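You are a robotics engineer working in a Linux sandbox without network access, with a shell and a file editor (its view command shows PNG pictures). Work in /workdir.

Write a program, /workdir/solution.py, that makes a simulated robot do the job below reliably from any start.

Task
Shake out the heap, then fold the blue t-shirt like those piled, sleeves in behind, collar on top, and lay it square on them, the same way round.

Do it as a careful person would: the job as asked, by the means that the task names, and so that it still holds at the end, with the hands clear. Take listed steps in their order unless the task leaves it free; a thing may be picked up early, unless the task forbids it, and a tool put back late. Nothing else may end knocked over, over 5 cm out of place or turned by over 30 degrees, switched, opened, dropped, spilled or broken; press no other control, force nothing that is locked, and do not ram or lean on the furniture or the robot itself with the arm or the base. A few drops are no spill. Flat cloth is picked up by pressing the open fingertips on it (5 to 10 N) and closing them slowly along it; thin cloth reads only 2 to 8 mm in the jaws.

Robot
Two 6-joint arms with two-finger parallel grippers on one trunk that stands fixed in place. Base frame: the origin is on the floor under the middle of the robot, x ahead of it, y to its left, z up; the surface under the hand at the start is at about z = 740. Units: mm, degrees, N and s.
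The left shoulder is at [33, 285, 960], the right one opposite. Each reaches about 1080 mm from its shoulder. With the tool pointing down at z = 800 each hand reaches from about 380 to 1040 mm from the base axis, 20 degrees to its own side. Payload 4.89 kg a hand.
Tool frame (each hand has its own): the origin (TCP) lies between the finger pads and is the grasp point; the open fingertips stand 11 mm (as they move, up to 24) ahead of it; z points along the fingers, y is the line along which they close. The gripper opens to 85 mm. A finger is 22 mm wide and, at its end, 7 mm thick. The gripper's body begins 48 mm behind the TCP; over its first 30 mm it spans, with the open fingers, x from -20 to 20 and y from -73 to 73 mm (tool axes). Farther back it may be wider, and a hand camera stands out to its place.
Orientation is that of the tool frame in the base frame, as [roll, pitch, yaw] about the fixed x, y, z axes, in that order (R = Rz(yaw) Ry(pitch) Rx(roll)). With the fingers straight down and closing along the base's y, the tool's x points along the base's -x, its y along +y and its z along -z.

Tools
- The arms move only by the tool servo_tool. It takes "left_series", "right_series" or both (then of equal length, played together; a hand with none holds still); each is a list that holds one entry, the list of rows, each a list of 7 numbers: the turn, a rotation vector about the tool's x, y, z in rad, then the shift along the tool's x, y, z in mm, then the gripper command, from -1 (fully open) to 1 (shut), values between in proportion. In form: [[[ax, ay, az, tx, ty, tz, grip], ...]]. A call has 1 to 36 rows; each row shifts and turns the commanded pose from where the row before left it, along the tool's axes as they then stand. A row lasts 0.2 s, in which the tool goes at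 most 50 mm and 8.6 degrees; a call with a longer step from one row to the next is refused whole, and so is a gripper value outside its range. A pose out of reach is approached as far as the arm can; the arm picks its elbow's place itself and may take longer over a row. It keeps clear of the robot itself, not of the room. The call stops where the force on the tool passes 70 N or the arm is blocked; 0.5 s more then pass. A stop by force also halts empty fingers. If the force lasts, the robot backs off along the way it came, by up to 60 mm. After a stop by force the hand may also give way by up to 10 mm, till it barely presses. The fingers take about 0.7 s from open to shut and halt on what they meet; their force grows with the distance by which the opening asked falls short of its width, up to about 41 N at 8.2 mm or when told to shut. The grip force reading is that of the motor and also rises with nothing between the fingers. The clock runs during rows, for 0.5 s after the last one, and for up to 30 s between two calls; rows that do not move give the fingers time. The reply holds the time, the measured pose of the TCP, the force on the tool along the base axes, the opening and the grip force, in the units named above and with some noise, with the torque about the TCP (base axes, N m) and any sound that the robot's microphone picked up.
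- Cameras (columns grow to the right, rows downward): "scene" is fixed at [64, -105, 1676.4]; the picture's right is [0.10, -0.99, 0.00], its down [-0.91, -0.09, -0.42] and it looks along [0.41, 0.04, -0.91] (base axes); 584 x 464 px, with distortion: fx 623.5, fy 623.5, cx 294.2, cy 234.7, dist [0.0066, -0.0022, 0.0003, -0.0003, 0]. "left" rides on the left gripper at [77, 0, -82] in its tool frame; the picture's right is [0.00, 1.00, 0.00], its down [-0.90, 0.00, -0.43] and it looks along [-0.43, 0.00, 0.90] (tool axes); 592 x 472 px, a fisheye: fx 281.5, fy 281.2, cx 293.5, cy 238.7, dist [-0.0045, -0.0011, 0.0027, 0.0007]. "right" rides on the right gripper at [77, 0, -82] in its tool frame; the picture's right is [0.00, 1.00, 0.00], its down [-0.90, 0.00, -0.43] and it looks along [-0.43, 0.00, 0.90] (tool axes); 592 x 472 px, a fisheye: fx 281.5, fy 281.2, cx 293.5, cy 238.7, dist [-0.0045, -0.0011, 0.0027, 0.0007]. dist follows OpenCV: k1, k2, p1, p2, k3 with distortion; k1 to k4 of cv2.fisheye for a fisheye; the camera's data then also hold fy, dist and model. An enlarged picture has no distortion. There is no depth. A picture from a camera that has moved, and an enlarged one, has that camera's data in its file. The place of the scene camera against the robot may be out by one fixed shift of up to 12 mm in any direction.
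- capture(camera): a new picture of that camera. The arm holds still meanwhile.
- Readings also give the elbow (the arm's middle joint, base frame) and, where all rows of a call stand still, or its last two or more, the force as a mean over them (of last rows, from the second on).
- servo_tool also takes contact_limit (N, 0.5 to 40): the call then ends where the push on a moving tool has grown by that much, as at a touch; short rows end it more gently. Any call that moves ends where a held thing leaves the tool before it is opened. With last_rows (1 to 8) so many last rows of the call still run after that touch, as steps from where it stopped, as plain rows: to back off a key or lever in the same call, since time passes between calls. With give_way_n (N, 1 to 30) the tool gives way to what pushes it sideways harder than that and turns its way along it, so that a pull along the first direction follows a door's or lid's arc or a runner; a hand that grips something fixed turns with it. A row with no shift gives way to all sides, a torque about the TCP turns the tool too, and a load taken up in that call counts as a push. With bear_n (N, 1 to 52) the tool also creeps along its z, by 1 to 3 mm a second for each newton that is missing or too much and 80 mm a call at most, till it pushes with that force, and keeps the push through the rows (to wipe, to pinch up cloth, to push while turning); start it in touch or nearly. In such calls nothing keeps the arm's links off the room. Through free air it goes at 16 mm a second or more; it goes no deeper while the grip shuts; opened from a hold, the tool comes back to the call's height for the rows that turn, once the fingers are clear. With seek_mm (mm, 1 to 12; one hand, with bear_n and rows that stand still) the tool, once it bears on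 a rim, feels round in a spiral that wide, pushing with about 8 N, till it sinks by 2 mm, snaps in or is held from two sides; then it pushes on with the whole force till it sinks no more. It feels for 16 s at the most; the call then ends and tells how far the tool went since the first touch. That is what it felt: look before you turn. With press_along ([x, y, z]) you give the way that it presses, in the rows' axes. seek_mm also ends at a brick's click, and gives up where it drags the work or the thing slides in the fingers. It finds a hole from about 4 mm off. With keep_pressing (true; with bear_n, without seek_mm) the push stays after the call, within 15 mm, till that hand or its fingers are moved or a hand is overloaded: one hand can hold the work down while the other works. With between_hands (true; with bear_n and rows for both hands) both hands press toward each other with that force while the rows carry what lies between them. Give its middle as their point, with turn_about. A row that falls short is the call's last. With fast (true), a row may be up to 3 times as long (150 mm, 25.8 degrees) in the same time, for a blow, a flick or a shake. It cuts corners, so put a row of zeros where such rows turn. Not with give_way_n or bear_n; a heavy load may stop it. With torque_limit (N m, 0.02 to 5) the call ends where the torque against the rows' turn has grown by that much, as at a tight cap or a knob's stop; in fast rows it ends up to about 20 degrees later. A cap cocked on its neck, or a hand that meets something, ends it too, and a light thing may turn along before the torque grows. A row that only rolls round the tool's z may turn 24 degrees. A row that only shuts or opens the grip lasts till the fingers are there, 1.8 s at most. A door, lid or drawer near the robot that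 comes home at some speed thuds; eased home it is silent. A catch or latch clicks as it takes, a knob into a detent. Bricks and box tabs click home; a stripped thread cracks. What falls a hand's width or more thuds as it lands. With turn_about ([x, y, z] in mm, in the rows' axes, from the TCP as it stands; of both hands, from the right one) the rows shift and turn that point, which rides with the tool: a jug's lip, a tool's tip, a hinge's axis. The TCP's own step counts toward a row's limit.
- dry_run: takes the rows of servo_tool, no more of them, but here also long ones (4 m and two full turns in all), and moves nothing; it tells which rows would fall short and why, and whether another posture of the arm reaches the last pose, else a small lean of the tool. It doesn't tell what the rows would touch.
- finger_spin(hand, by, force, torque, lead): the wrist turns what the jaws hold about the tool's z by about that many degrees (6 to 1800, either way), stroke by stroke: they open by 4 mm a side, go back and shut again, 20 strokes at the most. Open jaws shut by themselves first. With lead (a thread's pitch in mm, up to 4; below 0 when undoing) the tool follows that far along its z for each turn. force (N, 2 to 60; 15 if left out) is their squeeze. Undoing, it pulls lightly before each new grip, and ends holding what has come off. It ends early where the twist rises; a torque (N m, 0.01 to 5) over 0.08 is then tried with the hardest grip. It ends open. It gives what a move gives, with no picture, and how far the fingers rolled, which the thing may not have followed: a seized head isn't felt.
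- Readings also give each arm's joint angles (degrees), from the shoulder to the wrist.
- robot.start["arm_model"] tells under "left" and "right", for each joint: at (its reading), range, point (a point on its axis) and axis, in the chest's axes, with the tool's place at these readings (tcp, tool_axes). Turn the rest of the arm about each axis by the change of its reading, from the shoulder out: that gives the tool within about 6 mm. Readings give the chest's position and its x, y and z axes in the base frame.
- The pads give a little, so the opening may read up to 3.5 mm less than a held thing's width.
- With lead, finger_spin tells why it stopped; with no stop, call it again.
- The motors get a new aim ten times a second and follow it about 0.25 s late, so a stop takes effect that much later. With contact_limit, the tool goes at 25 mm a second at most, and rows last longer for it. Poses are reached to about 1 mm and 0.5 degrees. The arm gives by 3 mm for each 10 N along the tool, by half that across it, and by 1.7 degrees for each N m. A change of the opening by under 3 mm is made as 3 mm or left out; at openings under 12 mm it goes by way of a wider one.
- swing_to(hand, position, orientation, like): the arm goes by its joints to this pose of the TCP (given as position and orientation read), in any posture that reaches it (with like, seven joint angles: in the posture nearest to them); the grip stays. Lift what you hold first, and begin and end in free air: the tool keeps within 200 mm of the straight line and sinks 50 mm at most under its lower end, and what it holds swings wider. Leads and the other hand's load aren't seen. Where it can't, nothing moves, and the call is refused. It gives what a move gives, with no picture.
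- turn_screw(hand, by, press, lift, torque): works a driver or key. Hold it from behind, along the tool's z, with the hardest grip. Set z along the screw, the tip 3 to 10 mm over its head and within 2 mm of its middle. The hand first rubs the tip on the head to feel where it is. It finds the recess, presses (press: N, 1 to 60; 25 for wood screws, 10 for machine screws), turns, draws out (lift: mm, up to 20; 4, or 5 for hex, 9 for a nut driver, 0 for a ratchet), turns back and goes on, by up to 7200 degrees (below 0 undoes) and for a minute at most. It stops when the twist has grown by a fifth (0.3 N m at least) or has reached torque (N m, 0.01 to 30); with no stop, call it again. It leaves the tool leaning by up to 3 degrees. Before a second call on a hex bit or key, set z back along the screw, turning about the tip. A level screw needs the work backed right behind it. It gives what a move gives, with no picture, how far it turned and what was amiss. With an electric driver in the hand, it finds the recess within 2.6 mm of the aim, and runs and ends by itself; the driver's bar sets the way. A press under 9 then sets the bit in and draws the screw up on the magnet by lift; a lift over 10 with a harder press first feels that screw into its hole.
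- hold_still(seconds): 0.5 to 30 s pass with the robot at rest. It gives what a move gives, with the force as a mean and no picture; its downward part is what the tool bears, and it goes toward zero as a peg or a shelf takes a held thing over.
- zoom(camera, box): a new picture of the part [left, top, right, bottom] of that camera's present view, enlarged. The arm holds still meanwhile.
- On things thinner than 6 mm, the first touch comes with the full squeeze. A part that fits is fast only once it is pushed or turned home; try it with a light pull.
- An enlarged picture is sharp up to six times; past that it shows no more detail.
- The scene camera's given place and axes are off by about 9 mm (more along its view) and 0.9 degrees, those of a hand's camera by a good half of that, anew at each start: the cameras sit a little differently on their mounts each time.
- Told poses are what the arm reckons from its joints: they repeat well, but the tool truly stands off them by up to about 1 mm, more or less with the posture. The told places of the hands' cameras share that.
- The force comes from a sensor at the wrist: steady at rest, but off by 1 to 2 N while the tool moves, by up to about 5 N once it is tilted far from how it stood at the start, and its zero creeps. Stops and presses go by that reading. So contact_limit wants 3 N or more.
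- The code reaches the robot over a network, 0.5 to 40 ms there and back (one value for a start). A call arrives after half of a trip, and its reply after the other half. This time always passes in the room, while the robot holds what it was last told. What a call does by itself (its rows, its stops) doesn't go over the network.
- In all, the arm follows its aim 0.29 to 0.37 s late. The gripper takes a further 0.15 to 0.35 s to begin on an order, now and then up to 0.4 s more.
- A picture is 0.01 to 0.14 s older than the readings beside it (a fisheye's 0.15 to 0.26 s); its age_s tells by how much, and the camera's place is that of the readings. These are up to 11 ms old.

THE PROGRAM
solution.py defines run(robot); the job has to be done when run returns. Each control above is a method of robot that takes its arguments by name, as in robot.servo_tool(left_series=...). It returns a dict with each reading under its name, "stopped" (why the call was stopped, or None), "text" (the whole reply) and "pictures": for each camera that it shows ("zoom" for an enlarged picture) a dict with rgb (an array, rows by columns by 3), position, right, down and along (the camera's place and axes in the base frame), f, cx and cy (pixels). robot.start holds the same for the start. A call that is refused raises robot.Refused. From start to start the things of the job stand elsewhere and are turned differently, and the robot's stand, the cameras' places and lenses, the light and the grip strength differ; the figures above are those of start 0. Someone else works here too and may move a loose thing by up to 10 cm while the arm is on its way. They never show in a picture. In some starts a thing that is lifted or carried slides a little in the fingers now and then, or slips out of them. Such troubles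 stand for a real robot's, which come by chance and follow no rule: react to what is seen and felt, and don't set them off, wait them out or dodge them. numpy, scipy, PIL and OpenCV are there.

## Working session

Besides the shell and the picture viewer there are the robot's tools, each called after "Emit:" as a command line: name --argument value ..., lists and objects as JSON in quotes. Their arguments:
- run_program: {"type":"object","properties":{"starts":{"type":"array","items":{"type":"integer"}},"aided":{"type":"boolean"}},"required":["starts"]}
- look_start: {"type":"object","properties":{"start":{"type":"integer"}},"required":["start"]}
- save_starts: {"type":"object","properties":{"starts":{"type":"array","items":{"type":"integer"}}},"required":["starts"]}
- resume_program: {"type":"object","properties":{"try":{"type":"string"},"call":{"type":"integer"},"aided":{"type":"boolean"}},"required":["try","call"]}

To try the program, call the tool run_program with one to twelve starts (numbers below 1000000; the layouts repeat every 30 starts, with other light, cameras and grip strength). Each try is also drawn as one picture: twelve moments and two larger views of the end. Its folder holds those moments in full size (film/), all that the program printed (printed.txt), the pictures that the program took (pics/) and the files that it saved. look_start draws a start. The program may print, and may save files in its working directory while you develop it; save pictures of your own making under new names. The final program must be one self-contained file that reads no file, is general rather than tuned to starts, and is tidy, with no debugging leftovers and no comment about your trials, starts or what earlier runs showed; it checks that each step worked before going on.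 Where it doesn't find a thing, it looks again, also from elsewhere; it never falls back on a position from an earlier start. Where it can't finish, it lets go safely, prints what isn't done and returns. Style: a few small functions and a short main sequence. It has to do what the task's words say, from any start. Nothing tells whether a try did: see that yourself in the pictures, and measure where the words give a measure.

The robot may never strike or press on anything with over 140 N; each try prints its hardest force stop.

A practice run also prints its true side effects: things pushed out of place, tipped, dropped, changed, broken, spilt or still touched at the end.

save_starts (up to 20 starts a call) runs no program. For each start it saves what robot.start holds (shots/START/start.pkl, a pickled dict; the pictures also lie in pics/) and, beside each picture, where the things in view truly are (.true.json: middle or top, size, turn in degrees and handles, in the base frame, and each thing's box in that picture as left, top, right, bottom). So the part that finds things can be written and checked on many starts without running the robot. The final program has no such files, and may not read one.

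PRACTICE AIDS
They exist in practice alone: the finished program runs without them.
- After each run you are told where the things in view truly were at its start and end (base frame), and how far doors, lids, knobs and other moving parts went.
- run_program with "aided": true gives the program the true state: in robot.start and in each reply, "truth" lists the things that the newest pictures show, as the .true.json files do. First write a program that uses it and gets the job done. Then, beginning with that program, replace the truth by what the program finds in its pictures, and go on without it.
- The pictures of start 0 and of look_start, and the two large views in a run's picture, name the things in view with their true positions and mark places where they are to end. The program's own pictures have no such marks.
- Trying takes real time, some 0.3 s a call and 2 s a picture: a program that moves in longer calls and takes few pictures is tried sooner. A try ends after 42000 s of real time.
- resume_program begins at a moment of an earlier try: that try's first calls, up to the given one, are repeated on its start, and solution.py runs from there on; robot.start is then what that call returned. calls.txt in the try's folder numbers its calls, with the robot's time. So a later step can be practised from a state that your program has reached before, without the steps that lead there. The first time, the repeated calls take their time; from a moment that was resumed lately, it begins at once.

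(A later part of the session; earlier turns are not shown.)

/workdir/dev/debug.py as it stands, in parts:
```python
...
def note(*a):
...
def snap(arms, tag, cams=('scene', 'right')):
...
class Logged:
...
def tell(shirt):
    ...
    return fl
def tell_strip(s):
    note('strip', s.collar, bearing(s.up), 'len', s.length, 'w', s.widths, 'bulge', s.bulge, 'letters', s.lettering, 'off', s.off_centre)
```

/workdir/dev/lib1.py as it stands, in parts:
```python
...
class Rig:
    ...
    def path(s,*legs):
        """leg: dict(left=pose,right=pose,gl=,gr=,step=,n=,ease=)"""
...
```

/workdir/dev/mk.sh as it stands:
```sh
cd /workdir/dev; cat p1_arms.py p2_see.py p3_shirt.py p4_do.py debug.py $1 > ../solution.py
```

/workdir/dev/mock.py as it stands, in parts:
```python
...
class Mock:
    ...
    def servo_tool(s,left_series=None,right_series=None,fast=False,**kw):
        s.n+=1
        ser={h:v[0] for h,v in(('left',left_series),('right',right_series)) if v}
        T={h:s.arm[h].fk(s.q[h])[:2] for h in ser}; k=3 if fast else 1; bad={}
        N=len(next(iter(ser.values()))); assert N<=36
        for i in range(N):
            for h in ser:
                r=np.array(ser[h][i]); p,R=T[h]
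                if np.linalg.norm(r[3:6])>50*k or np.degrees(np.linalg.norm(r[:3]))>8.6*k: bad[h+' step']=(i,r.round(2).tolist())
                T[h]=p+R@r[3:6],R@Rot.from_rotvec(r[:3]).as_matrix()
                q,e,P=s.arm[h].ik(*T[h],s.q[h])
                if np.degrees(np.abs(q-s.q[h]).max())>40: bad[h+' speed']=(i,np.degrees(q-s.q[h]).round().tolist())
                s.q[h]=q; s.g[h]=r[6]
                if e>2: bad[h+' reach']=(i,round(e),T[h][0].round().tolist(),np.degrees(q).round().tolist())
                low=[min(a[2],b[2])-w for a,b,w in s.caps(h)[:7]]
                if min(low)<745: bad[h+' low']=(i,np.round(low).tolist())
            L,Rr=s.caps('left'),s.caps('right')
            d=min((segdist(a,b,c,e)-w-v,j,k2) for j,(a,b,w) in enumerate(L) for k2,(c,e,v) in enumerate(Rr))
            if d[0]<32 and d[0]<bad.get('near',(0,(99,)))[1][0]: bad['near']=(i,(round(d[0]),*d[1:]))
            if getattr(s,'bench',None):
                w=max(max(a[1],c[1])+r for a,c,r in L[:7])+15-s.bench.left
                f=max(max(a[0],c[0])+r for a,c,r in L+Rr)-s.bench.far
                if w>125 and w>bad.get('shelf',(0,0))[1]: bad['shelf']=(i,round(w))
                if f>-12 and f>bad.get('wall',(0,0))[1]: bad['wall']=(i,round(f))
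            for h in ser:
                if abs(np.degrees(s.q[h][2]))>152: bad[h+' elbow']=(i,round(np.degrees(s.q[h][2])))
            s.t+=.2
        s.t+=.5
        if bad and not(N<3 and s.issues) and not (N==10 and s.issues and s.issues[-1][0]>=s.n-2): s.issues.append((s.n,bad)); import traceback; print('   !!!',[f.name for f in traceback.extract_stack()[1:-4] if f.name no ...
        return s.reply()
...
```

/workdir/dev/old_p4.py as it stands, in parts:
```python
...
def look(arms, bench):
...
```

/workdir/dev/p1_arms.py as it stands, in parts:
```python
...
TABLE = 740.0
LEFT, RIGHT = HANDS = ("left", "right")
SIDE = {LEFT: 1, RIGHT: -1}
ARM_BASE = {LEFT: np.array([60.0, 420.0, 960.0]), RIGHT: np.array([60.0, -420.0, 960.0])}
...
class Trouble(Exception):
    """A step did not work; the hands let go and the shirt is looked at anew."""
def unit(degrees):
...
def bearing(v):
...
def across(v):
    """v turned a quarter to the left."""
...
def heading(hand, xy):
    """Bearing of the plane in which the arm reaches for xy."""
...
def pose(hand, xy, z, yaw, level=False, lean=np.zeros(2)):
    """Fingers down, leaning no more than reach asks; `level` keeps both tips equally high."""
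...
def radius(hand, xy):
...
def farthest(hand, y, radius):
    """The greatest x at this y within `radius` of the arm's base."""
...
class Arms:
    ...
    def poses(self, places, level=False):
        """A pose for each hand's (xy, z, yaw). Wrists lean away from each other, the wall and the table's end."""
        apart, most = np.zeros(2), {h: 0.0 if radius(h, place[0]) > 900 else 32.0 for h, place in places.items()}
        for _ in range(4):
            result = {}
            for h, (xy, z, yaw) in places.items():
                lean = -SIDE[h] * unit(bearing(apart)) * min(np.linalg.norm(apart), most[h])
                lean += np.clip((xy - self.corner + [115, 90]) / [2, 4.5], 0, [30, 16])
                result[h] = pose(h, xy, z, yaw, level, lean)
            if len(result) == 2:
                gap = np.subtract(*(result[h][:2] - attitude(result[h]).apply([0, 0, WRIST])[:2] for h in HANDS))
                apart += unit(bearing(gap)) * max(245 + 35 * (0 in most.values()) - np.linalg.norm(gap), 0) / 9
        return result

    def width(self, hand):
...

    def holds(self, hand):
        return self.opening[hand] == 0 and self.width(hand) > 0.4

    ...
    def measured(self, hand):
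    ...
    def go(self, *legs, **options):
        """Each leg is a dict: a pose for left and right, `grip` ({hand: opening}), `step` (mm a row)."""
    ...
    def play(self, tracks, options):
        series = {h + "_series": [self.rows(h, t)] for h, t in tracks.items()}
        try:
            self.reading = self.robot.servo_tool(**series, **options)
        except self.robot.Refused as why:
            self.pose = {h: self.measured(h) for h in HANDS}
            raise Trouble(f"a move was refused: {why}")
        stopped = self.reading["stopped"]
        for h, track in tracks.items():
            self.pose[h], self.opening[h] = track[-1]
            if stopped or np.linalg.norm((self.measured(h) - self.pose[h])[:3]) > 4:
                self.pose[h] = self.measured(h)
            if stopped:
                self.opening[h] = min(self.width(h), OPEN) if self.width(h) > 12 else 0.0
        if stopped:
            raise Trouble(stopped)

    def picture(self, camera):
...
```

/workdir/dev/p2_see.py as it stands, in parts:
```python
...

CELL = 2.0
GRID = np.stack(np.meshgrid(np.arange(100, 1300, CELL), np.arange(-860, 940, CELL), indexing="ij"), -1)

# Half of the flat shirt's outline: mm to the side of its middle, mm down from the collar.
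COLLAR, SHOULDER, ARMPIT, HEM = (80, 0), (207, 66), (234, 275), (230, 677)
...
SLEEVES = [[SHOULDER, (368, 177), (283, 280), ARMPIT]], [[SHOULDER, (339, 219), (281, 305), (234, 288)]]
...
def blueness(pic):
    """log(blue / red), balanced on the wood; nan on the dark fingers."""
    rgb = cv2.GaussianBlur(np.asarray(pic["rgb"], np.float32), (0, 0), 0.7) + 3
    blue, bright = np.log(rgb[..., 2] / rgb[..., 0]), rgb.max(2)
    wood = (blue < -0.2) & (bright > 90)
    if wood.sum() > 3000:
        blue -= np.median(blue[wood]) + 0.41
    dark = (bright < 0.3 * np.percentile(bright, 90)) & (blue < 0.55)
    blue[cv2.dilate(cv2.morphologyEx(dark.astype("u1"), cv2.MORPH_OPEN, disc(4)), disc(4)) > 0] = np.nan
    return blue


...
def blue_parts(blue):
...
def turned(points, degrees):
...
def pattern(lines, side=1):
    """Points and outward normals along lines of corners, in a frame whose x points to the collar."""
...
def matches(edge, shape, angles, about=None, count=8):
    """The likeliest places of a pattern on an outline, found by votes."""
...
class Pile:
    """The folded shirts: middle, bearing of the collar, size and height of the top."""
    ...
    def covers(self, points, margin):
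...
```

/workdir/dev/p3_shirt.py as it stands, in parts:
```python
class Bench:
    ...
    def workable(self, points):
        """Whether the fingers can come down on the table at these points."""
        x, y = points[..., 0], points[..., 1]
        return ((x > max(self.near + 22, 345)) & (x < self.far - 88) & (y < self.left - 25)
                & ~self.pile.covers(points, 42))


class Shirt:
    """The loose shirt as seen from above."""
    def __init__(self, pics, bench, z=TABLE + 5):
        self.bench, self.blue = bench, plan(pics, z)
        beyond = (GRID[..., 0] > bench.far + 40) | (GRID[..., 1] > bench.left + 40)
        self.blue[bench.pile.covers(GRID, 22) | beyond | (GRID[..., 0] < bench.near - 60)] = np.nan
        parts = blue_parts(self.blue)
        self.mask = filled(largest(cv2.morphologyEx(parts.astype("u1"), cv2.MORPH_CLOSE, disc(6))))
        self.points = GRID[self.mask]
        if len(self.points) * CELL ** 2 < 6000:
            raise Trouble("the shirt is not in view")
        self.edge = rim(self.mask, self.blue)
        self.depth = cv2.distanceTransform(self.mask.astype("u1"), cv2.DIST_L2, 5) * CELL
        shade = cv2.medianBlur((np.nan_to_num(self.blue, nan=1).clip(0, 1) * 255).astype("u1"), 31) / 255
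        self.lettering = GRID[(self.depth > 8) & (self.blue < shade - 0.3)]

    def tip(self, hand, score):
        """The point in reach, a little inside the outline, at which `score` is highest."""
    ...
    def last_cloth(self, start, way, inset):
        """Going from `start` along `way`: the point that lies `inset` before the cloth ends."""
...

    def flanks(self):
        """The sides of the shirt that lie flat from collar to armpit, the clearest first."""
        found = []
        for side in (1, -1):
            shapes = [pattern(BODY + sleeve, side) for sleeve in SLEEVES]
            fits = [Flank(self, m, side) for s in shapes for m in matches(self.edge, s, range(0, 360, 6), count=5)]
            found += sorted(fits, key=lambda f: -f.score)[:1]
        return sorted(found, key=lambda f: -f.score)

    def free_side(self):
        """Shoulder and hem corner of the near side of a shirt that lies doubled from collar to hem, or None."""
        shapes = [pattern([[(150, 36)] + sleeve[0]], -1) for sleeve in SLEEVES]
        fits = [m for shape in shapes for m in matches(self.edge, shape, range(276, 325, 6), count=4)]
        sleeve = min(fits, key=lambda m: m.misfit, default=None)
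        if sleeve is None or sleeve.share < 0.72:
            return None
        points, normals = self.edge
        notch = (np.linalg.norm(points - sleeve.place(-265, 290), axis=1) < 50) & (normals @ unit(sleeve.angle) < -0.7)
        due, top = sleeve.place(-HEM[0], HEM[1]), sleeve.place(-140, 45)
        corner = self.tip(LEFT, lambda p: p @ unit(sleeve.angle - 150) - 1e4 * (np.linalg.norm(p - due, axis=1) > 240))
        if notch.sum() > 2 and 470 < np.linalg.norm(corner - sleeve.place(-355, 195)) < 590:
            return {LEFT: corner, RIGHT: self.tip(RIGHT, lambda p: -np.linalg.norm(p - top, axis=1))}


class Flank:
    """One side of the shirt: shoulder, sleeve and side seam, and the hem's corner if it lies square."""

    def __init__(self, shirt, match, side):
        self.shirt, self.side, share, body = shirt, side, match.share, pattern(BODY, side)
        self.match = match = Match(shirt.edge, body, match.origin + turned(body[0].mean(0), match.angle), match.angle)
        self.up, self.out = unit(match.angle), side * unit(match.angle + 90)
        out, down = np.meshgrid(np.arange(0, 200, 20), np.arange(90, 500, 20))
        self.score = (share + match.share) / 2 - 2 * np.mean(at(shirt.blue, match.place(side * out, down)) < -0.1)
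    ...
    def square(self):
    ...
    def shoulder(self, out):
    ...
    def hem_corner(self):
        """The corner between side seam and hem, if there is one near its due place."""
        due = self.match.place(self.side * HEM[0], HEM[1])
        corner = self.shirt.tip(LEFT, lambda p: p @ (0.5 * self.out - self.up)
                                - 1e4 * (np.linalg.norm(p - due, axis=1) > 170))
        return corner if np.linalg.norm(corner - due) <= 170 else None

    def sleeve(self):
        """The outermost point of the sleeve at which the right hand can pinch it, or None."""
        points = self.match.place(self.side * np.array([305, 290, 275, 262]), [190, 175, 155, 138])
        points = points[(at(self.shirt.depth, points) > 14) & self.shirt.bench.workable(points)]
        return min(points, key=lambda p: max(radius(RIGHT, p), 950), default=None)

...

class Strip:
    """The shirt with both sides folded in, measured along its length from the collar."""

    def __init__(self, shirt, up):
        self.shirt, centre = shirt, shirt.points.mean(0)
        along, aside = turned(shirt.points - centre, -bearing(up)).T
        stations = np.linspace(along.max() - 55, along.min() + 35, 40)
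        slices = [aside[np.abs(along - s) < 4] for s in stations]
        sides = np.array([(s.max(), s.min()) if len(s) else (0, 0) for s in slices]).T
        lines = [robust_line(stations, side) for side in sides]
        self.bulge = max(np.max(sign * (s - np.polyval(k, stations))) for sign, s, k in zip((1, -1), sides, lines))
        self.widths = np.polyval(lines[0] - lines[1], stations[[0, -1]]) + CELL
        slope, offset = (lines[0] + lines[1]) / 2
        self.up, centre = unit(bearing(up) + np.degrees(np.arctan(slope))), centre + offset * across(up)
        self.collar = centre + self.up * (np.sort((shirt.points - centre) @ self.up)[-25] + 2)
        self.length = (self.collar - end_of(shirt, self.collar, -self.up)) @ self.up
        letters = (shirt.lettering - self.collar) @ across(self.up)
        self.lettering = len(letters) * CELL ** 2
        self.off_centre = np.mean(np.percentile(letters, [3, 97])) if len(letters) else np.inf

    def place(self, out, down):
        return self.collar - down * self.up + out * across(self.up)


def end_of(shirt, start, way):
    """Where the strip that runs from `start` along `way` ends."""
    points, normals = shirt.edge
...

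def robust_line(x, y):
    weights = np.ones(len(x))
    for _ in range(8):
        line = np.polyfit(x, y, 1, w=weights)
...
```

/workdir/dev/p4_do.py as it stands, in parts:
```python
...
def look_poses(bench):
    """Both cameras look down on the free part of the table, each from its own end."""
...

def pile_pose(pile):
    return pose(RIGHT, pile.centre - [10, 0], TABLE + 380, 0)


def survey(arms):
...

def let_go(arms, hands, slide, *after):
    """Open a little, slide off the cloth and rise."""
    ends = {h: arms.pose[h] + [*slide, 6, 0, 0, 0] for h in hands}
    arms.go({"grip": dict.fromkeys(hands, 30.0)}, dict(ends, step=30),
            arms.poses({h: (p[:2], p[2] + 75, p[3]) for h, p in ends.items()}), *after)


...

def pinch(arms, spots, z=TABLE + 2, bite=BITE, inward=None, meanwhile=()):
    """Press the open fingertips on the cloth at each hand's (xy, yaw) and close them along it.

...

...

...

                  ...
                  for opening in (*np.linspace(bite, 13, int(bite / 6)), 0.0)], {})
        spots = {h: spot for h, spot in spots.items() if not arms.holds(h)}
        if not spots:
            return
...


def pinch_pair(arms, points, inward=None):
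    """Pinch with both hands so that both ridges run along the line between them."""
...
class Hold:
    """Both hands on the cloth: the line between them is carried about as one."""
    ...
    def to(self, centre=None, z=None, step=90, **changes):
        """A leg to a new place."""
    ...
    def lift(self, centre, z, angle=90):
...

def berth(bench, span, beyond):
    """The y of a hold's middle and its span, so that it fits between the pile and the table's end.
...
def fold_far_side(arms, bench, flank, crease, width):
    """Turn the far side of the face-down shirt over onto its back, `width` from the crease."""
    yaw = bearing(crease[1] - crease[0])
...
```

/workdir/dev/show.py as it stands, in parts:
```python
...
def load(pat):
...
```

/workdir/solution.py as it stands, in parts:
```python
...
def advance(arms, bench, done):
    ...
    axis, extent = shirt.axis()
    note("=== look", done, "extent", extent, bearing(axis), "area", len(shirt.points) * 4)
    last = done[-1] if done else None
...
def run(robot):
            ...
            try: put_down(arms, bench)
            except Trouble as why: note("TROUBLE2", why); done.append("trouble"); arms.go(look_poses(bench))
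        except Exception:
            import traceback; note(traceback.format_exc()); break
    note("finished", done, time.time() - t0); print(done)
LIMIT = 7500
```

View /workdir/out/m.png

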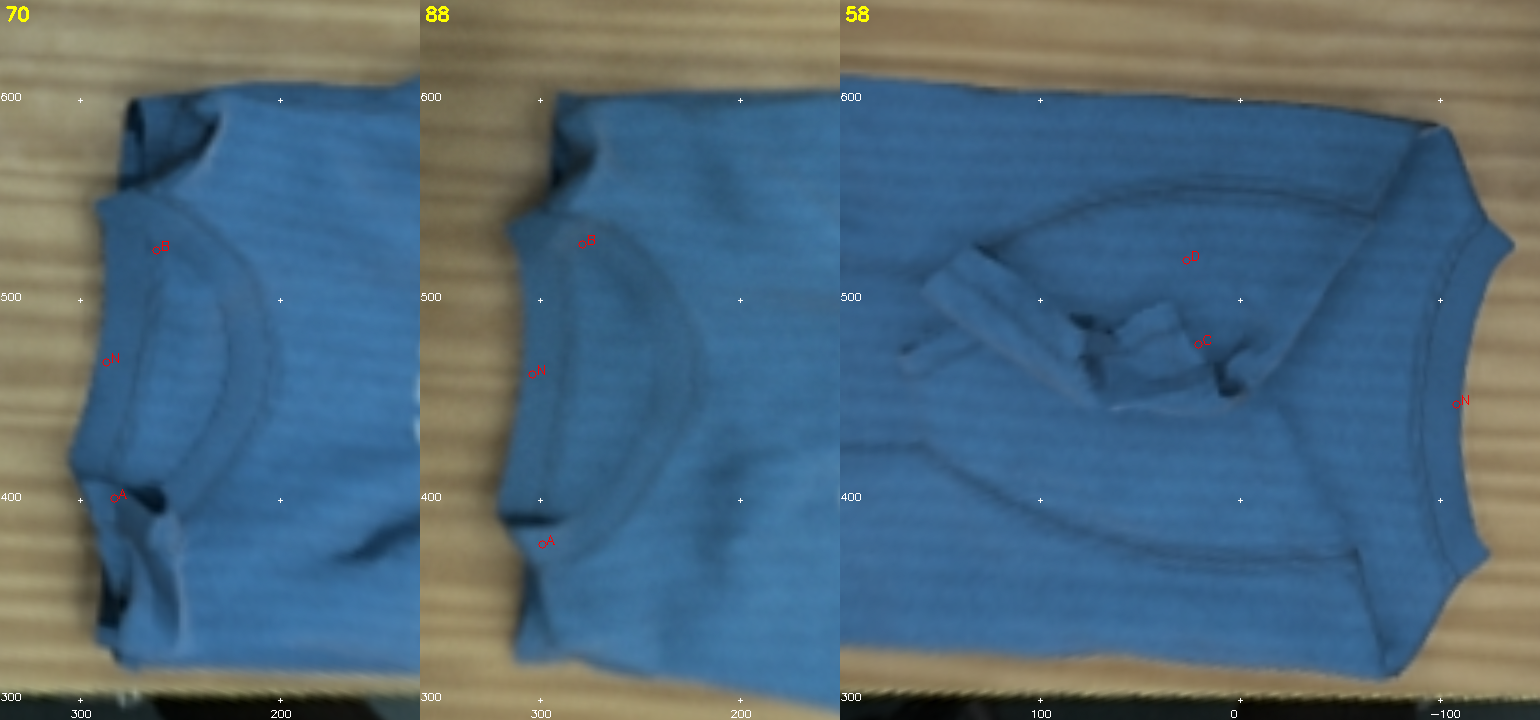

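```bash
cd /workdir/dev; cp p1_arms.py old_p1d.py; cp p3_shirt.py old_p3d.py; cp p4_do.py old_p4d.py
python - <<'EOF'
def sub(s,a,b):
    assert s.count(a)==1,(s.count(a),a); return s.replace(a,b)
s=open('p1_arms.py').read()
s=sub(s,'''        """A pose for each hand's (xy, z, yaw). Wrists lean away from each other, the wall and the table's end."""
        apart, most = np.zeros(2), {h: 0.0 if radius(h, place[0]) > 900 else 32.0 for h, place in places.items()}
''','''        """A pose for each hand's (xy, z, yaw). Wrists lean away from each other, the trunk and the walls."""
        apart, most = np.zeros(2), {h: 0.0 if radius(h, place[0]) > 900 else 32.0 for h, place in places.items()}
        x, y = places[LEFT][0] if LEFT in places else (0, 0)
        outward = np.clip((470 - x) / 4, 0, 50) * np.clip((-y - 60) / 160, 0, 1)
''')
s=sub(s,'''0, [30, 16])
''','''0, [30, 16]) - [outward, 0]
''')
s=sub(s,'''        for h, track in tracks.items():
            self.pose[h], self.opening[h] = track[-1]
            if stopped or np.linalg.norm((self.measured(h) - self.pose[h])[:3]) > 4:
                self.pose[h] = self.measured(h)
            if stopped:
''','''        if any(np.linalg.norm((self.measured(h) - track[-1][0])[:3]) > 40 for h, track in tracks.items()):
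            stopped = stopped or "an arm fell short of its aim"
        for h, track in tracks.items():
            self.pose[h], self.opening[h] = track[-1]
            if stopped or np.linalg.norm((self.measured(h) - self.pose[h])[:3]) > 4:
                self.pose[h] = self.measured(h)
            if stopped:
''')
s=sub(s,'''    def holds(self, hand):
        return self.opening[hand] == 0 and self.width(hand) > 0.4''','''    def holds(self, hand, least=0.4):
        return self.opening[hand] == 0 and self.width(hand) > least''')
open('p1_arms.py','w').write(s)

s=open('p3_shirt.py').read()
s=sub(s,"(y < self.left - 25)","(y < self.left - 14)")
s=sub(s,'''        beyond = (GRID[..., 0] > bench.far + 40) | (GRID[..., 1] > bench.left + 40)
        self.blue[bench.pile.covers(GRID, 22) | beyond | (GRID[..., 0] < bench.near - 60)] = np.nan
        parts = blue_parts(self.blue)
''','''        off = np.maximum.reduce([GRID[..., 0] - bench.far, GRID[..., 1] - bench.left, bench.near - GRID[..., 0]])
        self.blue[bench.pile.covers(GRID, 22) | (off > 70)] = np.nan
        parts = blue_parts(self.blue)
        self.blue[(off > -12) & ~parts] = WOOD
''')
a=s.index('    def free_side(self):'); b=s.index('class Flank:')
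s=s[:a]+'''    def free_side(self):
        """Shoulder and hem corner of the near side of a shirt that lies doubled from collar to hem, or None."""
        shapes = [pattern([[(150, 36)] + sleeve[0]]) for sleeve in SLEEVES]
        fits = [m for shape in shapes for m in matches(self.edge, shape, range(30, 85, 6), count=4)]
        sleeve = min(fits, key=lambda m: m.misfit, default=None)
        if sleeve is None or sleeve.share < 0.72:
            return None
        points, normals = self.edge
        notch = (np.linalg.norm(points - sleeve.place(265, 290), axis=1) < 50) & (normals @ unit(sleeve.angle) < -0.7)
        due, top = sleeve.place(*HEM), sleeve.place(205, 80)
        corner = self.tip(RIGHT, lambda p: p @ unit(sleeve.angle + 150) - 1e4 * (np.linalg.norm(p - due, axis=1) > 240))
        if notch.sum() > 2 and 470 < np.linalg.norm(corner - sleeve.place(355, 195)) < 590:
            return {LEFT: self.tip(LEFT, lambda p: -np.linalg.norm(p - top, axis=1)), RIGHT: corner}


'''+s[b:]
s=sub(s,"corner = self.shirt.tip(LEFT, lambda p: p @ (0.5 * self.out - self.up)\n","corner = self.shirt.tip(RIGHT, lambda p: p @ (0.5 * self.out - self.up)\n")
s=sub(s,"at which the right hand can pinch it","at which the left hand can pinch it")
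s=sub(s,"np.array([305, 290, 275, 262]), [190, 175, 155, 138])","np.array([332, 318, 305, 290, 275]), [186, 190, 190, 175, 155])")
s=sub(s,"max(radius(RIGHT, p), 950)","max(radius(LEFT, p), 950)")
a=s.index('class Strip:'); b=s.index('def robust_line')
s=s[:a]+'''class Strip:
    """The shirt with both sides folded in and its collar to the left, measured along its length."""

    def __init__(self, shirt):
        self.shirt, centre = shirt, shirt.points.mean(0)
        along, aside = turned(shirt.points - centre, -90).T
        stations = np.linspace(along.max() - 60, along.min() + 35, 40)
        slices = [aside[np.abs(along - s) < 4] for s in stations]
        sides = np.array([(s.max(), s.min()) if len(s) else (0, 0) for s in slices]).T
        lines = [robust_line(stations, side) for side in sides]
        self.bulge = max(np.max(sign * (s - np.polyval(k, stations))) for sign, s, k in zip((1, -1), sides, lines))
        self.widths = np.polyval(lines[0] - lines[1], stations[[0, -1]]) + CELL
        slope, offset = (lines[0] + lines[1]) / 2
        self.up = unit(90 + np.degrees(np.arctan(slope)))
        self.collar = shirt.collar(centre - [offset, 0], self.up)
        points, normals = shirt.edge
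        down, out = (self.collar - points) @ self.up, (points - self.collar) @ across(self.up)
        on = (normals @ self.up < -0.8) & (np.abs(out) < 115) & (down > 100)
        slope, self.length = robust_line(out[on], down[on]) if on.sum() > 12 else (0, down.max())
        self.skew = abs(slope) * self.widths[1] / 2

    def place(self, out, down):
        return self.collar - down * self.up + out * across(self.up)


'''+s[b:]
s=sub(s,'''    def flanks(self):''','''    def collar(self, start, up):
        """Where the line from `start` along `up` is level with the top of the collar."""
        along, aside = turned(self.points - start, -bearing(up)).T
        return start + up * (np.sort(np.where(np.abs(aside) < 130, along, 0))[-25] + 2)

    def flanks(self):''')
open('p3_shirt.py','w').write(s)

s=open('p2_see.py').read()
s=sub(s,"CELL = 2.0\n","CELL = 2.0\nWOOD = -0.41        # blueness of the table\n")
s=sub(s,"np.median(blue[wood]) + 0.41","np.median(blue[wood]) - WOOD")
open('p2_see.py','w').write(s)

s=open('p4_do.py').read()
s=sub(s,'''def pile_pose(pile):
    return pose(RIGHT, pile.centre - [10, 0], TABLE + 380, 0)
''','''def pile_pose(pile, yaw=0):
    return pose(RIGHT, pile.centre - [10, 0], TABLE + 380, yaw)


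def aside(bench):
    """The right hand out of the left one's way."""
    return {RIGHT: pose(RIGHT, (max(bench.pile.centre[0], 600), bench.pile.centre[1] - 80), TABLE + 380, 0)}
''')
s=sub(s,'''    """Open a little, slide off the cloth and rise."""
    ends = {h: arms.pose[h] + [*slide, 6, 0, 0, 0] for h in hands}
    arms.go({"grip": dict.fromkeys(hands, 30.0)}, dict(ends, step=30),
            arms.poses({h: (p[:2], p[2] + 75, p[3]) for h, p in ends.items()}), *after)
''','''    """Open a little, slide off the cloth, which brushes its edge flat, and rise."""
    ends = {h: (p[:2] + slide, p[2] + rise, p[3]) for h in hands for p in [arms.pose[h]]}
    arms.go({"grip": dict.fromkeys(hands, 30.0)}, dict(arms.poses(ends), step=25),
            arms.poses({h: (xy - slide / 3, z + 80, yaw) for h, (xy, z, yaw) in ends.items()}), *after)
''')
s=sub(s,"def let_go(arms, hands, slide, *after):","def let_go(arms, hands, slide, *after, rise=4):")
s=sub(s,"inward=None, meanwhile=()):","inward=None, least=0.4, meanwhile=()):")
s=sub(s,"if not arms.holds(h)}\n        if not spots","if not arms.holds(h, least)}\n        if not spots")
a=s.index('def berth(')
s=s[:a]+'''def berth(bench, span):
    """The y of a hold's middle and its span, so that it fits between the pile and the table's end."""
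    first, last = bench.pile.left + 55, bench.left - 20
    span = min(span, last - first)
    return first + np.clip((last - first - span - 45) * 0.6, 0, 30) + span / 2, span


def trail(arms, bench, way):
    """Shake what the left hand holds and draw it out over the table, to the far left (way 1) or back (-1)."""
    if way > 0:
        start = max(bench.near + 170, 450), bench.pile.left + 170
        end = min(bench.far - 110, 930), bench.left - 120
    else:
        start = min(bench.far - 130, farthest(LEFT, bench.left - 120, 815)), bench.left - 120
        end = max(bench.near + 55, 380), bench.pile.left + 70
    start, end, held = np.r_[start, TABLE + 800], np.r_[end, TABLE + 18], arms.pose[LEFT]
    course = bearing(way * (end - start))
    yaw = course - 180 * (abs(held[3] - course) > 90)

    def through(a, b, shares, yaws):
        return [arms.poses({LEFT: (p[:2], p[2], np.interp(s, (0, 1), yaws))}) for s in shares for p in [a + (b - a) * s]]

    rise = through(held[:3] + [0, 0, 60], start, (0, 0.35, 0.7, 1), (held[3], yaw))
    shake = [{LEFT: rise[-1][LEFT] - [0, 0, drop, 0, 0, 0], "step": 130} for drop in (260, 0, 260, 0, 0, 0)]
    arms.go(*rise, *shake)
    if not arms.holds(LEFT):
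        raise Trouble("the cloth slipped from the fingers")
    arms.go(*through(start, end, (0.3, 0.6, 0.9, 1), (yaw, yaw)))
    let_go(arms, [LEFT], 15 * way * unit(course), {LEFT: look_poses(bench)[LEFT]} if way < 0 else {}, look_poses(bench))


def shake_heap(arms, bench, shirt):
    """Take the top of the heap in the left hand and shake it out."""
    xy = shirt.points.mean(0)
    yaw = heading(LEFT, xy)
    for height in (84, 50):
        arms.go({LEFT: pose(LEFT, xy, TABLE + height + 100, yaw), "grip": {LEFT: 58.0}} | aside(bench),
                {LEFT: pose(LEFT, xy, TABLE + height, yaw), "step": 50}, {"grip": {LEFT: 0.0}})
        if arms.holds(LEFT):
            break
    else:
        pinch(arms, {LEFT: (xy, yaw)}, TABLE + 10)
    trail(arms, bench, 1)


def shake_by_tip(arms, bench, shirt, way):
    """Take the tip that lies farthest along `way` in the left hand and shake the shirt out by it."""
    xy = shirt.tip(LEFT, lambda p: p @ way)
    yaw = -90 if xy[1] > bench.left - 100 else (bearing(xy - shirt.points.mean(0)) + 120) % 180 - 120
    note("tip", xy, yaw)  #DBG
    pinch(arms, {LEFT: (xy, yaw)}, meanwhile=aside(bench))
    trail(arms, bench, -1)


def spread(arms, bench, hold, start, end, slant):
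    """Lift what both hands hold, stretch and shake it, and lay it flat moving from x = start to x = end.

    The left hand keeps `slant` farther out than the right."""
    way, angle = np.sign(end - start), bearing([slant, 650])
    y, hold.span = berth(bench, hold.span - (30 if way > 0 else 0))
    hold.go(*hold.lift((min(start, farthest(RIGHT, bench.pile.left + 170, 930)), y), TABLE + DROP, angle))
    hold.stretch(780)
    taut, middle = hold.span, hold.centre
    y, span = berth(bench, taut * unit(angle)[1])
    slope = min(DROP, abs(end - start) / 1.06 + 16)
    hold.go(hold.to(middle + 45 * unit(angle), span=taut - 90), *hold.shake(), hold.to(middle, span=taut),
            *hold.shake()[:2], hold.to((start, y), span=span / unit(angle)[1], step=45), hold.to(),
            hold.to(z=TABLE + slope, step=45), hold.to((end - way * 45, y), TABLE + 58, step=65),
            hold.to((end, y), TABLE + 16, step=35))
    let_go(arms, HANDS, np.array([22 * way, 0]), look_poses(bench))


def spread_by_ends(arms, bench, shirt, ways):
    """Spread the shirt by the tips that lie farthest along each hand's way; they end at the far edge."""
    ends = {h: shirt.tip(h, lambda p: p @ ways[h]) for h in HANDS}
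    note("ends", ends)  #DBG
    right = min(bench.far - 112, farthest(RIGHT, bench.pile.left + 60, 965))
    left = min(bench.far - 112, farthest(LEFT, bench.left - 30, 1000), right + 130)
    end = (left + right) / 2
    spread(arms, bench, pinch_pair(arms, ends), max(end - DROP - 50, 320 + left - end), end, left - right)


def reachable(bench, points):
    return all(p is not None and bench.workable(p) and radius(h, p) < 1005 for h, p in points.items())


def spread_by_side(arms, bench, points, slant=0, inward=None):
    """Spread the shirt by a shoulder and the hem, so that this side ends folded at the near edge."""
    note("side", points, slant)  #DBG
    end = max(bench.near + 48 + slant / 2, 350 - slant / 4)
    start = min(bench.far - 55 - slant / 2, farthest(RIGHT, bench.pile.left + 85, 990) + slant / 2, end + DROP + 30)
    spread(arms, bench, pinch_pair(arms, points, inward), start, end, slant)


def fold_far_side(arms, bench, flank, crease):
    """Turn the far side of the face-down shirt over onto its back."""
    yaw = bearing(crease[0] - crease[1])
    out, yaws = unit(yaw - 90), {LEFT: yaw - 180, RIGHT: yaw}
    points = {LEFT: flank.sleeve(), RIGHT: flank.hem_corner()}
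    note("far side", points)  #DBG
    pinch(arms, {h: (points[h], yaws[h]) for h in HANDS}, inward=-out)
    start = {h: arms.pose[h] for h in HANDS}
    flap = {h: (p[:2] - crease[0]) @ out - WIDTH for h, p in start.items()}
    arms.go(*[dict(arms.poses({h: (p[:2] - out * share * 2 * flap[h], TABLE + 15 + rise * flap[h],
                                   p[3] + share * (yaws[h] - p[3])) for h, p in start.items()}), step=40)
              for share, rise in ((0.03, 0.1), (0.25, 0.48), (0.5, 0.8), (0.8, 0.42), (1, 0))])
    let_go(arms, HANDS, -55 * out, look_poses(bench), rise=-2)


def fold_in_half(arms, bench, strip):
    """Draw the strip within reach by its hem and turn its lower half over onto the upper."""
    up, side = strip.up, strip.widths[1] / 2 - 30
    points = {h: strip.shirt.last_cloth(strip.place(-SIDE[h] * side, strip.length - 80), -up, 17) for h in HANDS}
    note("half", points)  #DBG
    pinch(arms, {h: (p, bearing(up) - 90) for h, p in points.items()}, TABLE + 3, 46, up)
    hold, collar = Hold(arms), strip.collar
    held = (collar - hold.centre) @ up
    hang = held - LENGTH - ROLL
    within = ARM_BASE[RIGHT][1] + np.sqrt(max(880 ** 2 - (collar[0] - side - ARM_BASE[RIGHT][0]) ** 2, 0))
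    collar = collar - up * max(collar[1] - max(min(within, bench.left - 90), bench.pile.left + LENGTH + 45), 0)
    hold.go(hold.to(z=hold.z + 45, span=hold.span + 6, step=45),
            hold.to(collar - up * (LENGTH + 150), TABLE + hang, step=70), hold.to(collar - up * LENGTH, step=70), {})
    note("collar due", collar, "held", held, "hang", hang)  #DBG
    collar = Shirt([arms.picture(h) for h in HANDS], bench).collar(collar - up * 200, up)
    note("collar seen", collar)  #DBG
    end = collar - up * (LENGTH - hang)
    hold.go(hold.to(end - up * (hang - 50), TABLE + hang - 45, step=45), hold.to(end - up * 40, TABLE + 65, step=45),
            hold.to(end, TABLE + 18, step=30))
    let_go(arms, HANDS, 55 * up, look_poses(bench), rise=-5)


def lay_on_pile(arms, bench, packet):
    """Lift the face-down packet by its collar end, all layers together, and lay it face up on the pile."""
    arms.go({RIGHT: pile_pose(bench.pile)})
    pile = bench.pile = Pile([arms.picture(RIGHT)])
    hem = 2 * packet.length + ROLL - HEM[1] - 7
    inner, side = np.clip(hem + 38, 72, 94), packet.widths[0] / 2 - 22
    bite = inner - 18
    points = {h: packet.place(-SIDE[h] * side, inner - bite / 2) for h in HANDS}
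    note("pile", pile.centre, pile.angle, pile.length, pile.width, "pins", points, "hem", hem, "bite", bite)  #DBG
    pinch(arms, {h: (p, bearing(packet.up) - 90) for h, p in points.items()}, TABLE + 6, bite, -packet.up, 5.6)
    hold, up = Hold(arms), unit(pile.angle)
    down, leftward = turned(packet.collar - hold.centre, -bearing(packet.up))
    angle = pile.angle + 90 - np.degrees(np.arcsin(unit(hold.angle) @ packet.up))
    fold, hang = pile.centre - up * (pile.length / 2 - 3) + across(up) * leftward, packet.length - down
    end, z = fold + up * hang, pile.top + hang + 40
    hold.go(hold.to(z=hold.z + 40, step=40, span=hold.span + 6),
            hold.to(hold.centre - packet.up * hang * 0.6, z - 60, step=70),
            *hold.lift(fold, z, angle)[1:], hold.to(), hold.to(), hold.to())
    snap(arms, "over pile", ("scene",))  #DBG
    hold.go(hold.to(z=z - 45, step=25), hold.to(end - up * 45, pile.top + 70, step=45),
            hold.to(end, pile.top + 20, step=20))
    snap(arms, "landed", ("scene", "left", "right"))  #DBG
    sweep = min(bite + 5, (1040 - radius(LEFT, arms.pose[LEFT][:2])) / 0.7)
    note("sweep", sweep, VARIANT(bench))  #DBG
    let_go(arms, HANDS, max(sweep, 30) * up, look_poses(bench) | {RIGHT: pile_pose(pile)}, rise=VARIANT(bench))


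def put_down(arms, bench):
    """After trouble: lay down whatever is still held, over the free part of the table, and go back to look."""
    held = [h for h in HANDS if arms.holds(h) and arms.pose[h][2] > TABLE + 40]
    free = [h for h in HANDS if h not in held]
    if free:
        arms.go({"grip": dict.fromkeys(free, 40.0)},
                arms.poses({h: (p[:2], max(p[2], TABLE + 150), p[3]) for h in free for p in [arms.pose[h]]}))
    if held == [LEFT]:
        arms.go(aside(bench))
        return trail(arms, bench, 1)
    if held:
        y = bench.pile.left + 130
        apart = np.linalg.norm((arms.pose[LEFT] - arms.pose[RIGHT])[:2]) if LEFT in held else np.inf
        ys = {RIGHT: y, LEFT: min(y + apart, bench.left - 100)}
        x = max(bench.near + 150, 450)
        arms.go(arms.poses({h: ((x, ys[h]), TABLE + 480, -90 * SIDE[h]) for h in HANDS}),
                arms.poses({h: ((min(x + 330, 880), ys[h]), TABLE + 20, -90 * SIDE[h]) for h in held}))
        return let_go(arms, held, np.array([15, 0]), look_poses(bench))
    arms.go(look_poses(bench))


TAUT = 1.5
ROLL = 8
DROP = 530
WIDTH, LENGTH = 276, 360
'''
open('p4_do.py','w').write(s)
s=open('debug.py').read()
s=s[:s.index('def tell_strip')]+'''def tell_strip(s):
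    note('strip', s.collar, bearing(s.up), 'len', s.length, 'w', s.widths, 'bulge', s.bulge, 'skew', s.skew, 'letters', len(s.shirt.lettering) * 4)
'''
open('debug.py','w').write(s)
EOF
cat > e9.py <<'EOF'


def VARIANT(bench): return -4 if int(bench.pile.centre[0]) % 2 else -9


def advance(arms, bench, done):
    pics = [arms.picture(h) for h in HANDS]
    shirt = Shirt(pics, bench)
    axis, extent = shirt.axis()
    note("=== look", done, "extent", extent, bearing(axis), "area", len(shirt.points) * 4)
    last = done[-1] if done else None
    if last == "half":
        packet = Strip(shirt); tell_strip(packet)
        if 280 < packet.length < 420:
            lay_on_pile(arms, bench, packet)
            snap(arms, "end", (*HANDS, "scene"))
            for yaw in (-90, 90):
                arms.go({RIGHT: pile_pose(bench.pile, yaw)}); snap(arms, "turned", (RIGHT,))
            return "pile"
    if last == "far side":
        strip = Strip(shirt); tell_strip(strip)
        if 640 < strip.length < 720 and strip.bulge < 40 and (abs(strip.widths - WIDTH) < 45).all():
            fold_in_half(arms, bench, strip)
            return "half"
        spread_by_side(arms, bench, {h: shirt.tip(h, lambda p: p @ [-1, SIDE[h]]) for h in HANDS})
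        return "near side"
    if not done or extent < 360 or last == "half":
        shake_heap(arms, bench, Shirt(pics, bench, TABLE + 55))
        return "heap"
    flanks = [f for f in tell(shirt) if f.score > (0.68 if last in ("side", "near side") else 0.74)]
    if flanks and flanks[0].up @ unit(105) < 0:
        shake_by_tip(arms, bench, shirt, -flanks[0].up - [0.3, 0])
        return "tip"
    flanks = [f for f in flanks if f.up @ unit(105) > 0] if done[-4:] != ["side"] * 4 else []
    for f in flanks:
        if f.side == -1 and f.square() and f.up[1] > 0.85:
            crease = f.crease(WIDTH / 2) if last == "near side" and f.lettering < 300 else None
            if crease is not None and reachable(bench, {RIGHT: f.hem_corner()}) and f.sleeve() is not None:
                fold_far_side(arms, bench, f, crease)
                return "far side"
            points = {LEFT: f.shoulder(WIDTH / 2 + 4), RIGHT: f.hem(WIDTH / 2 - 6)}
            if reachable(bench, points):
                spread_by_side(arms, bench, points, 0, -f.out)
                return "near side" if f.lettering > 500 else "side"
    for f in flanks:
        points = {LEFT: f.shoulder(160), RIGHT: f.hem_corner()}
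        if reachable(bench, points):
            spread_by_side(arms, bench, points, 54)
            return "side"
    points = shirt.free_side() if last == "ends" else None
    if points and reachable(bench, points):
        spread_by_side(arms, bench, points)
        return "side"
    if last == "tip" and (extent > 520 or done[-2:] == ["tip"] * 2):
        spread_by_ends(arms, bench, shirt, {LEFT: axis, RIGHT: -axis})
        return "ends"
    if last in ("ends", "side") and extent > 620 and done[-3:] != ["ends"] * 3 and done[-4:] != ["side"] * 4:
        way = 1 if last == "ends" else -1
        spread_by_ends(arms, bench, shirt, {LEFT: unit(90 + 24 * way), RIGHT: unit(-90 + 25 * way)})
        return "ends"
    shake_by_tip(arms, bench, shirt, axis if last == "tip" else -axis)
    return "tip"


def run(robot):
    arms = Arms(Logged(robot)); t0 = time.time()
    bench = survey(arms); note(bench.near, bench.far, bench.left, bench.pile.centre, bench.pile.angle, bench.pile.left)
    done = []
    while "pile" not in done and len(done) < 14 and done.count('trouble') < 3:
        if time.time() - t0 > LIMIT + (3500 if done[-1:] in (["near side"], ["far side"], ["half"]) else 0):
            snap(arms, "timeout", HANDS); break
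        try:
            done.append(advance(arms, bench, done))
        except Trouble as why:
            note("TROUBLE", why); done.append("trouble")
            snap(arms, "trouble", ("scene",))
            try: put_down(arms, bench)
            except Trouble as why: note("TROUBLE2", why); done.append("trouble"); arms.go(look_poses(bench))
        except Exception:
            import traceback; note(traceback.format_exc()); break
    note("finished", done, time.time() - t0); print(done)
LIMIT = 7000
EOF
cat > m9.py <<'EOF'
# kinematic check of all handling steps on every layout, with made-up cloth
import sys,os,glob,pickle; sys.path[:0]=['/workdir','/workdir/dev']; os.chdir('/tmp')
import solution as S, numpy as np, types
from mock import Mock
S.press=lambda arms,aims,f:(arms.go(aims),aims)[1]
S.snap=lambda *a:0
S.note=lambda *a:0
S.Arms.holds=lambda s,h,least=0: s.opening[h]==0
NS=types.SimpleNamespace
PILE=S.Pile
def bench(s):
    S.Pile=PILE; return pickle.load(open(f'/workdir/dev/cache/bench{s}.pkl','rb'))
def strip(collar,up,L):
    st=NS(length=L,up=up,collar=collar,widths=np.array([280,280]),place=lambda o,d:collar-d*up+o*S.across(up))
    st.shirt=NS(last_cloth=lambda p,u,i:p+u*(80-i)); return st
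def stretch(self,most):
    self.go(self.to(self.centre - S.unit(self.angle) * (self.true-self.span) / 2, span=self.true))
S.Hold.stretch=stretch
rec={}
old=S.let_go
def let_go(arms,hands,slide,*after,**k):
    rec['p']={h:arms.pose[h][:2].copy() for h in hands}; old(arms,hands,slide,*after,**k)
S.let_go=let_go
oldp=S.pinch
def pinch(arms,spots,*a,**k):
    oldp(arms,spots,*a,**k)
    if V: print('     pinch',{h:(S.np.round(arms.pose[h]).astype(int).tolist(),round(spots[h][1]),round(S.radius(h,spots[h][0]))) for h in spots})
S.pinch=pinch
V='v' in sys.argv[1] if __name__=='__main__' else 0
def say(*a):
    if V: print(*a)
if __name__=='__main__':
  what=sys.argv[1]
  for s in map(int,sys.argv[2:]):
   try:
    b=bench(s); m=Mock(s); m.bench=b; a=S.Arms(S.Logged(m)); a.corner=np.array([b.far,b.left]); print('==',s,b.near,b.far,b.left,round(b.pile.left))
    a.go({h: S.pose(h, (540, 260 * S.SIDE[h]), S.TABLE + 460, 0) for h in S.HANDS}); a.go(S.look_poses(b)); pl=b.pile.left
    P=b.pile; S.Pile=lambda pics:P
    def ends(e): S.spread_by_ends(a,b,NS(tip=lambda h,sc:e[h]),None); say('  ends',{h:p.round() for h,p in rec['p'].items()},m.t); return rec['p']
    if 'h' in what:
        heap=[t for t in m.start['truth'] if 'works' in t['name']][0]
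        c=np.mean(np.array(heap['own_corners'])[:,:2],0) if 'own_corners' in heap else None
        S.shake_heap(a,b,NS(points=c[None])); say('  heap',c.round(),m.t)
        tipxy=np.array([max(b.near+170,450),pl+170])*.8+.2*rec['p']['left']
        S.shake_by_tip(a,b,NS(tip=lambda h,sc:tipxy,points=((tipxy+rec['p']['left'])/2)[None]),None); say('  tip',tipxy.round(),m.t)
        S.Hold.true=760
        p=ends({'right':rec['p']['left'].copy(),'left':np.array([min(b.far-110,900),b.left-90])})
        p=ends({'right':p['right']-[5,0],'left':p['left']-[250,0]})
        S.Hold.true=650; t=m.t
        q=p['right']*.41+p['left']*.59-[410,0]; q[0]=max(q[0],b.near+22,345)
        S.spread_by_side(a,b,{'right':p['right']-[5,0],'left':q},54); say('   -> side',{h:q.round() for h,q in rec['p'].items()},round(m.t-t,1))
        S.spread_by_side(a,b,{'left':p['left']-[130,0],'right':np.array([max(p['right'][0]-400,b.near+30,350),p['right'][1]+170])}); say('   -> side H',round(m.t-t,1))
    if 'f' in what:
        S.Hold.true=645; t=m.t; xc=max(b.near+48,350); y,sp=S.berth(b,645)
        S.spread_by_side(a,b,{'left':np.array([xc+300,y+310]),'right':np.array([xc+340,y-310])},0,np.array([-1.,0])); p=rec['p']
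        say('   -> near side',{h:q.round() for h,q in p.items()},round(m.t-t,1)); t=m.t
        collar=p['left']+[113,45]; place=lambda o,d:collar-np.stack([o,d],-1)
        F=NS(match=NS(place=place),side=-1,shirt=NS(depth=np.full(S.GRID.shape[:2],50),bench=b),hem_corner=lambda:place(-214,661))
        F.sleeve=lambda:S.Flank.sleeve(F)
        S.fold_far_side(a,b,F,place(np.array([138,138]),np.array([50,650])))
        say('   -> far side',F.sleeve()-collar,round(m.t-t,1)); t=m.t
        def col(start,up): rec['c']=start+200*up; return rec['c']
        S.Shirt=lambda *a:NS(collar=col)
        S.fold_in_half(a,b,strip(collar,S.unit(90),684))
        say('   -> half',rec['c'].round(),round(m.t-t,1)); t=m.t
        S.lay_on_pile(a,b,strip(rec['c'],S.unit(90),360)); say('   -> pile',round(m.t-t,1))
        for yaw in (-90,90): a.go({'right':S.pile_pose(P,yaw)})
   except S.Trouble as e: print('   TROUBLE',e)
EOF
cat mall.sh; sed -i 's/m8.py/m9.py/g' mall.sh; sed -i 's/if d\[0\]<32 and/if d[0]<(45 if max(d[1:])>7 else 32) and/' mock.py; cd ..; sh dev/mk.sh e9.py; python dev/m9.py hfv 26 4
```

```text
cd /workdir; w=$1; shift
(python dev/m8.py $w $(seq 0 14) > /tmp/a.txt 2>&1 &  python dev/m8.py $w $(seq 15 29) > /tmp/b.txt 2>&1; wait); cat /tmp/a.txt /tmp/b.txt | grep -v -e '^   ->' -e '^   sides' -e '^   pile' -e '^  heap' -e '^  tip' -e '^  ends' | awk '/^==/{h=$0;next} /^ flank/{f=$0;next} {if(h)print h; h=""; print f, $0}' | cut -c1-230
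== 26 270.0 888.0 468.0 -358
  heap [ 438. -114.] 14.999999999999984
     pinch {'left': ([502, -73, 742, 59, 0, 0], 59, 677)}
  tip [516. -81.] 33.199999999999946
     pinch {'left': ([794, 378, 742, -90, 0, 0], -90, 719), 'right': ([366, -280, 744, 59, -6, -9], 59, 346)}
  ends {'left': array([776., 448.]), 'right': array([ 776., -303.])} 48.70000000000012
     pinch {'left': ([541, 453, 745, -72, -5, 14], -72, 467), 'right': ([756, -308, 742, 108, 0, 0], 108, 720)}
  ends {'left': array([776., 448.]), 'right': array([ 776., -303.])} 64.00000000000028
     pinch {'left': ([378, 151, 742, -48, 0, 0], -48, 415), 'right': ([759, -314, 742, 132, 0, 0], 132, 720)}
   -> side {'left': array([372., 374.]), 'right': array([ 318., -273.])} 15.1
     pinch {'left': ([661, 441, 745, -115, 6, 13], -115, 587), 'right': ([361, -127, 742, 65, 0, 0], 65, 427)}
   -> side H 30.4
     pinch {'left': ([625, 357, 742, -86, 0, 0], -86, 593), 'right': ([665, -263, 742, 94, 0, 0], 94, 650)}
   -> near side {'left': array([350., 372.]), 'right': array([ 350., -273.])} 15.1
     pinch {'left': ([770, 231, 742, -90, 0, 0], -90, 759), 'right': ([652, -244, 742, 90, 0, 0], 90, 641)}
   -> far side [ 332. -186.] 10.5
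     pinch {'left': ([573, -227, 746, 0, -15, 0], 0, 844), 'right': ([353, -227, 745, 0, -12, 0], 0, 339)}
   -> half [463. 378.] 13.2
     pinch {'left': ([581, 296, 746, 0, -1, 0], 0, 529), 'right': ([345, 296, 746, 0, 1, 0], 0, 800)}
   -> pile 18.9
== 4 496.0 1188.0 748.0 -37
  heap [810. 114.] 15.399999999999983
     pinch {'left': ([733, 224, 742, -118, 0, 0], -118, 685)}
  tip [719. 232.] 32.399999999999935
     pinch {'left': ([916, 658, 742, -90, 0, 0], -90, 873), 'right': ([537, 41, 742, 61, 0, 0], 61, 668)}
  ends {'left': array([1019.,  728.]), 'right': array([913.,  18.])} 48.30000000000011
     pinch {'left': ([785, 731, 745, -79, -3, 15], -79, 773), 'right': ([892, 19, 748, 87, 1, 31], 101, 954)}
  ends {'left': array([1019.,  728.]), 'right': array([913.,  18.])} 64.60000000000029
     pinch {'left': ([578, 447, 742, -51, 0, 0], -51, 506), 'right': ([900, 4, 747, 153, 24, -12], 129, 954)}
   -> side {'left': array([598., 676.]), 'right': array([544.,  28.])} 16.5
     pinch {'left': ([905, 728, 745, -90, 0, 16], -90, 884), 'right': ([513, 197, 742, 56, 0, 0], 56, 766)}
   -> side H 32.6
     pinch {'left': ([819, 661, 742, -86, 0, 1], -86, 821), 'right': ([859, 41, 748, 94, -2, 31], 94, 945)}
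   -> near side {'left': array([544., 675.]), 'right': array([544.,  30.])} 15.9
     pinch {'left': ([966, 545, 746, -115, 8, 17], -90, 936), 'right': ([846, 59, 746, 90, 0, 23], 90, 942)}
   -> far side [ 332. -186.] 10.7
     pinch {'left': ([767, 76, 744, 0, -3, 0], 0, 797), 'right': ([547, 76, 744, 0, 3, 0], 0, 679)}
   -> half [657. 368.] 12.8
     pinch {'left': ([775, 286, 746, 0, -1, 0], 0, 722), 'right': ([539, 286, 746, 0, 1, 0], 0, 880)}
   -> pile 17.9
```

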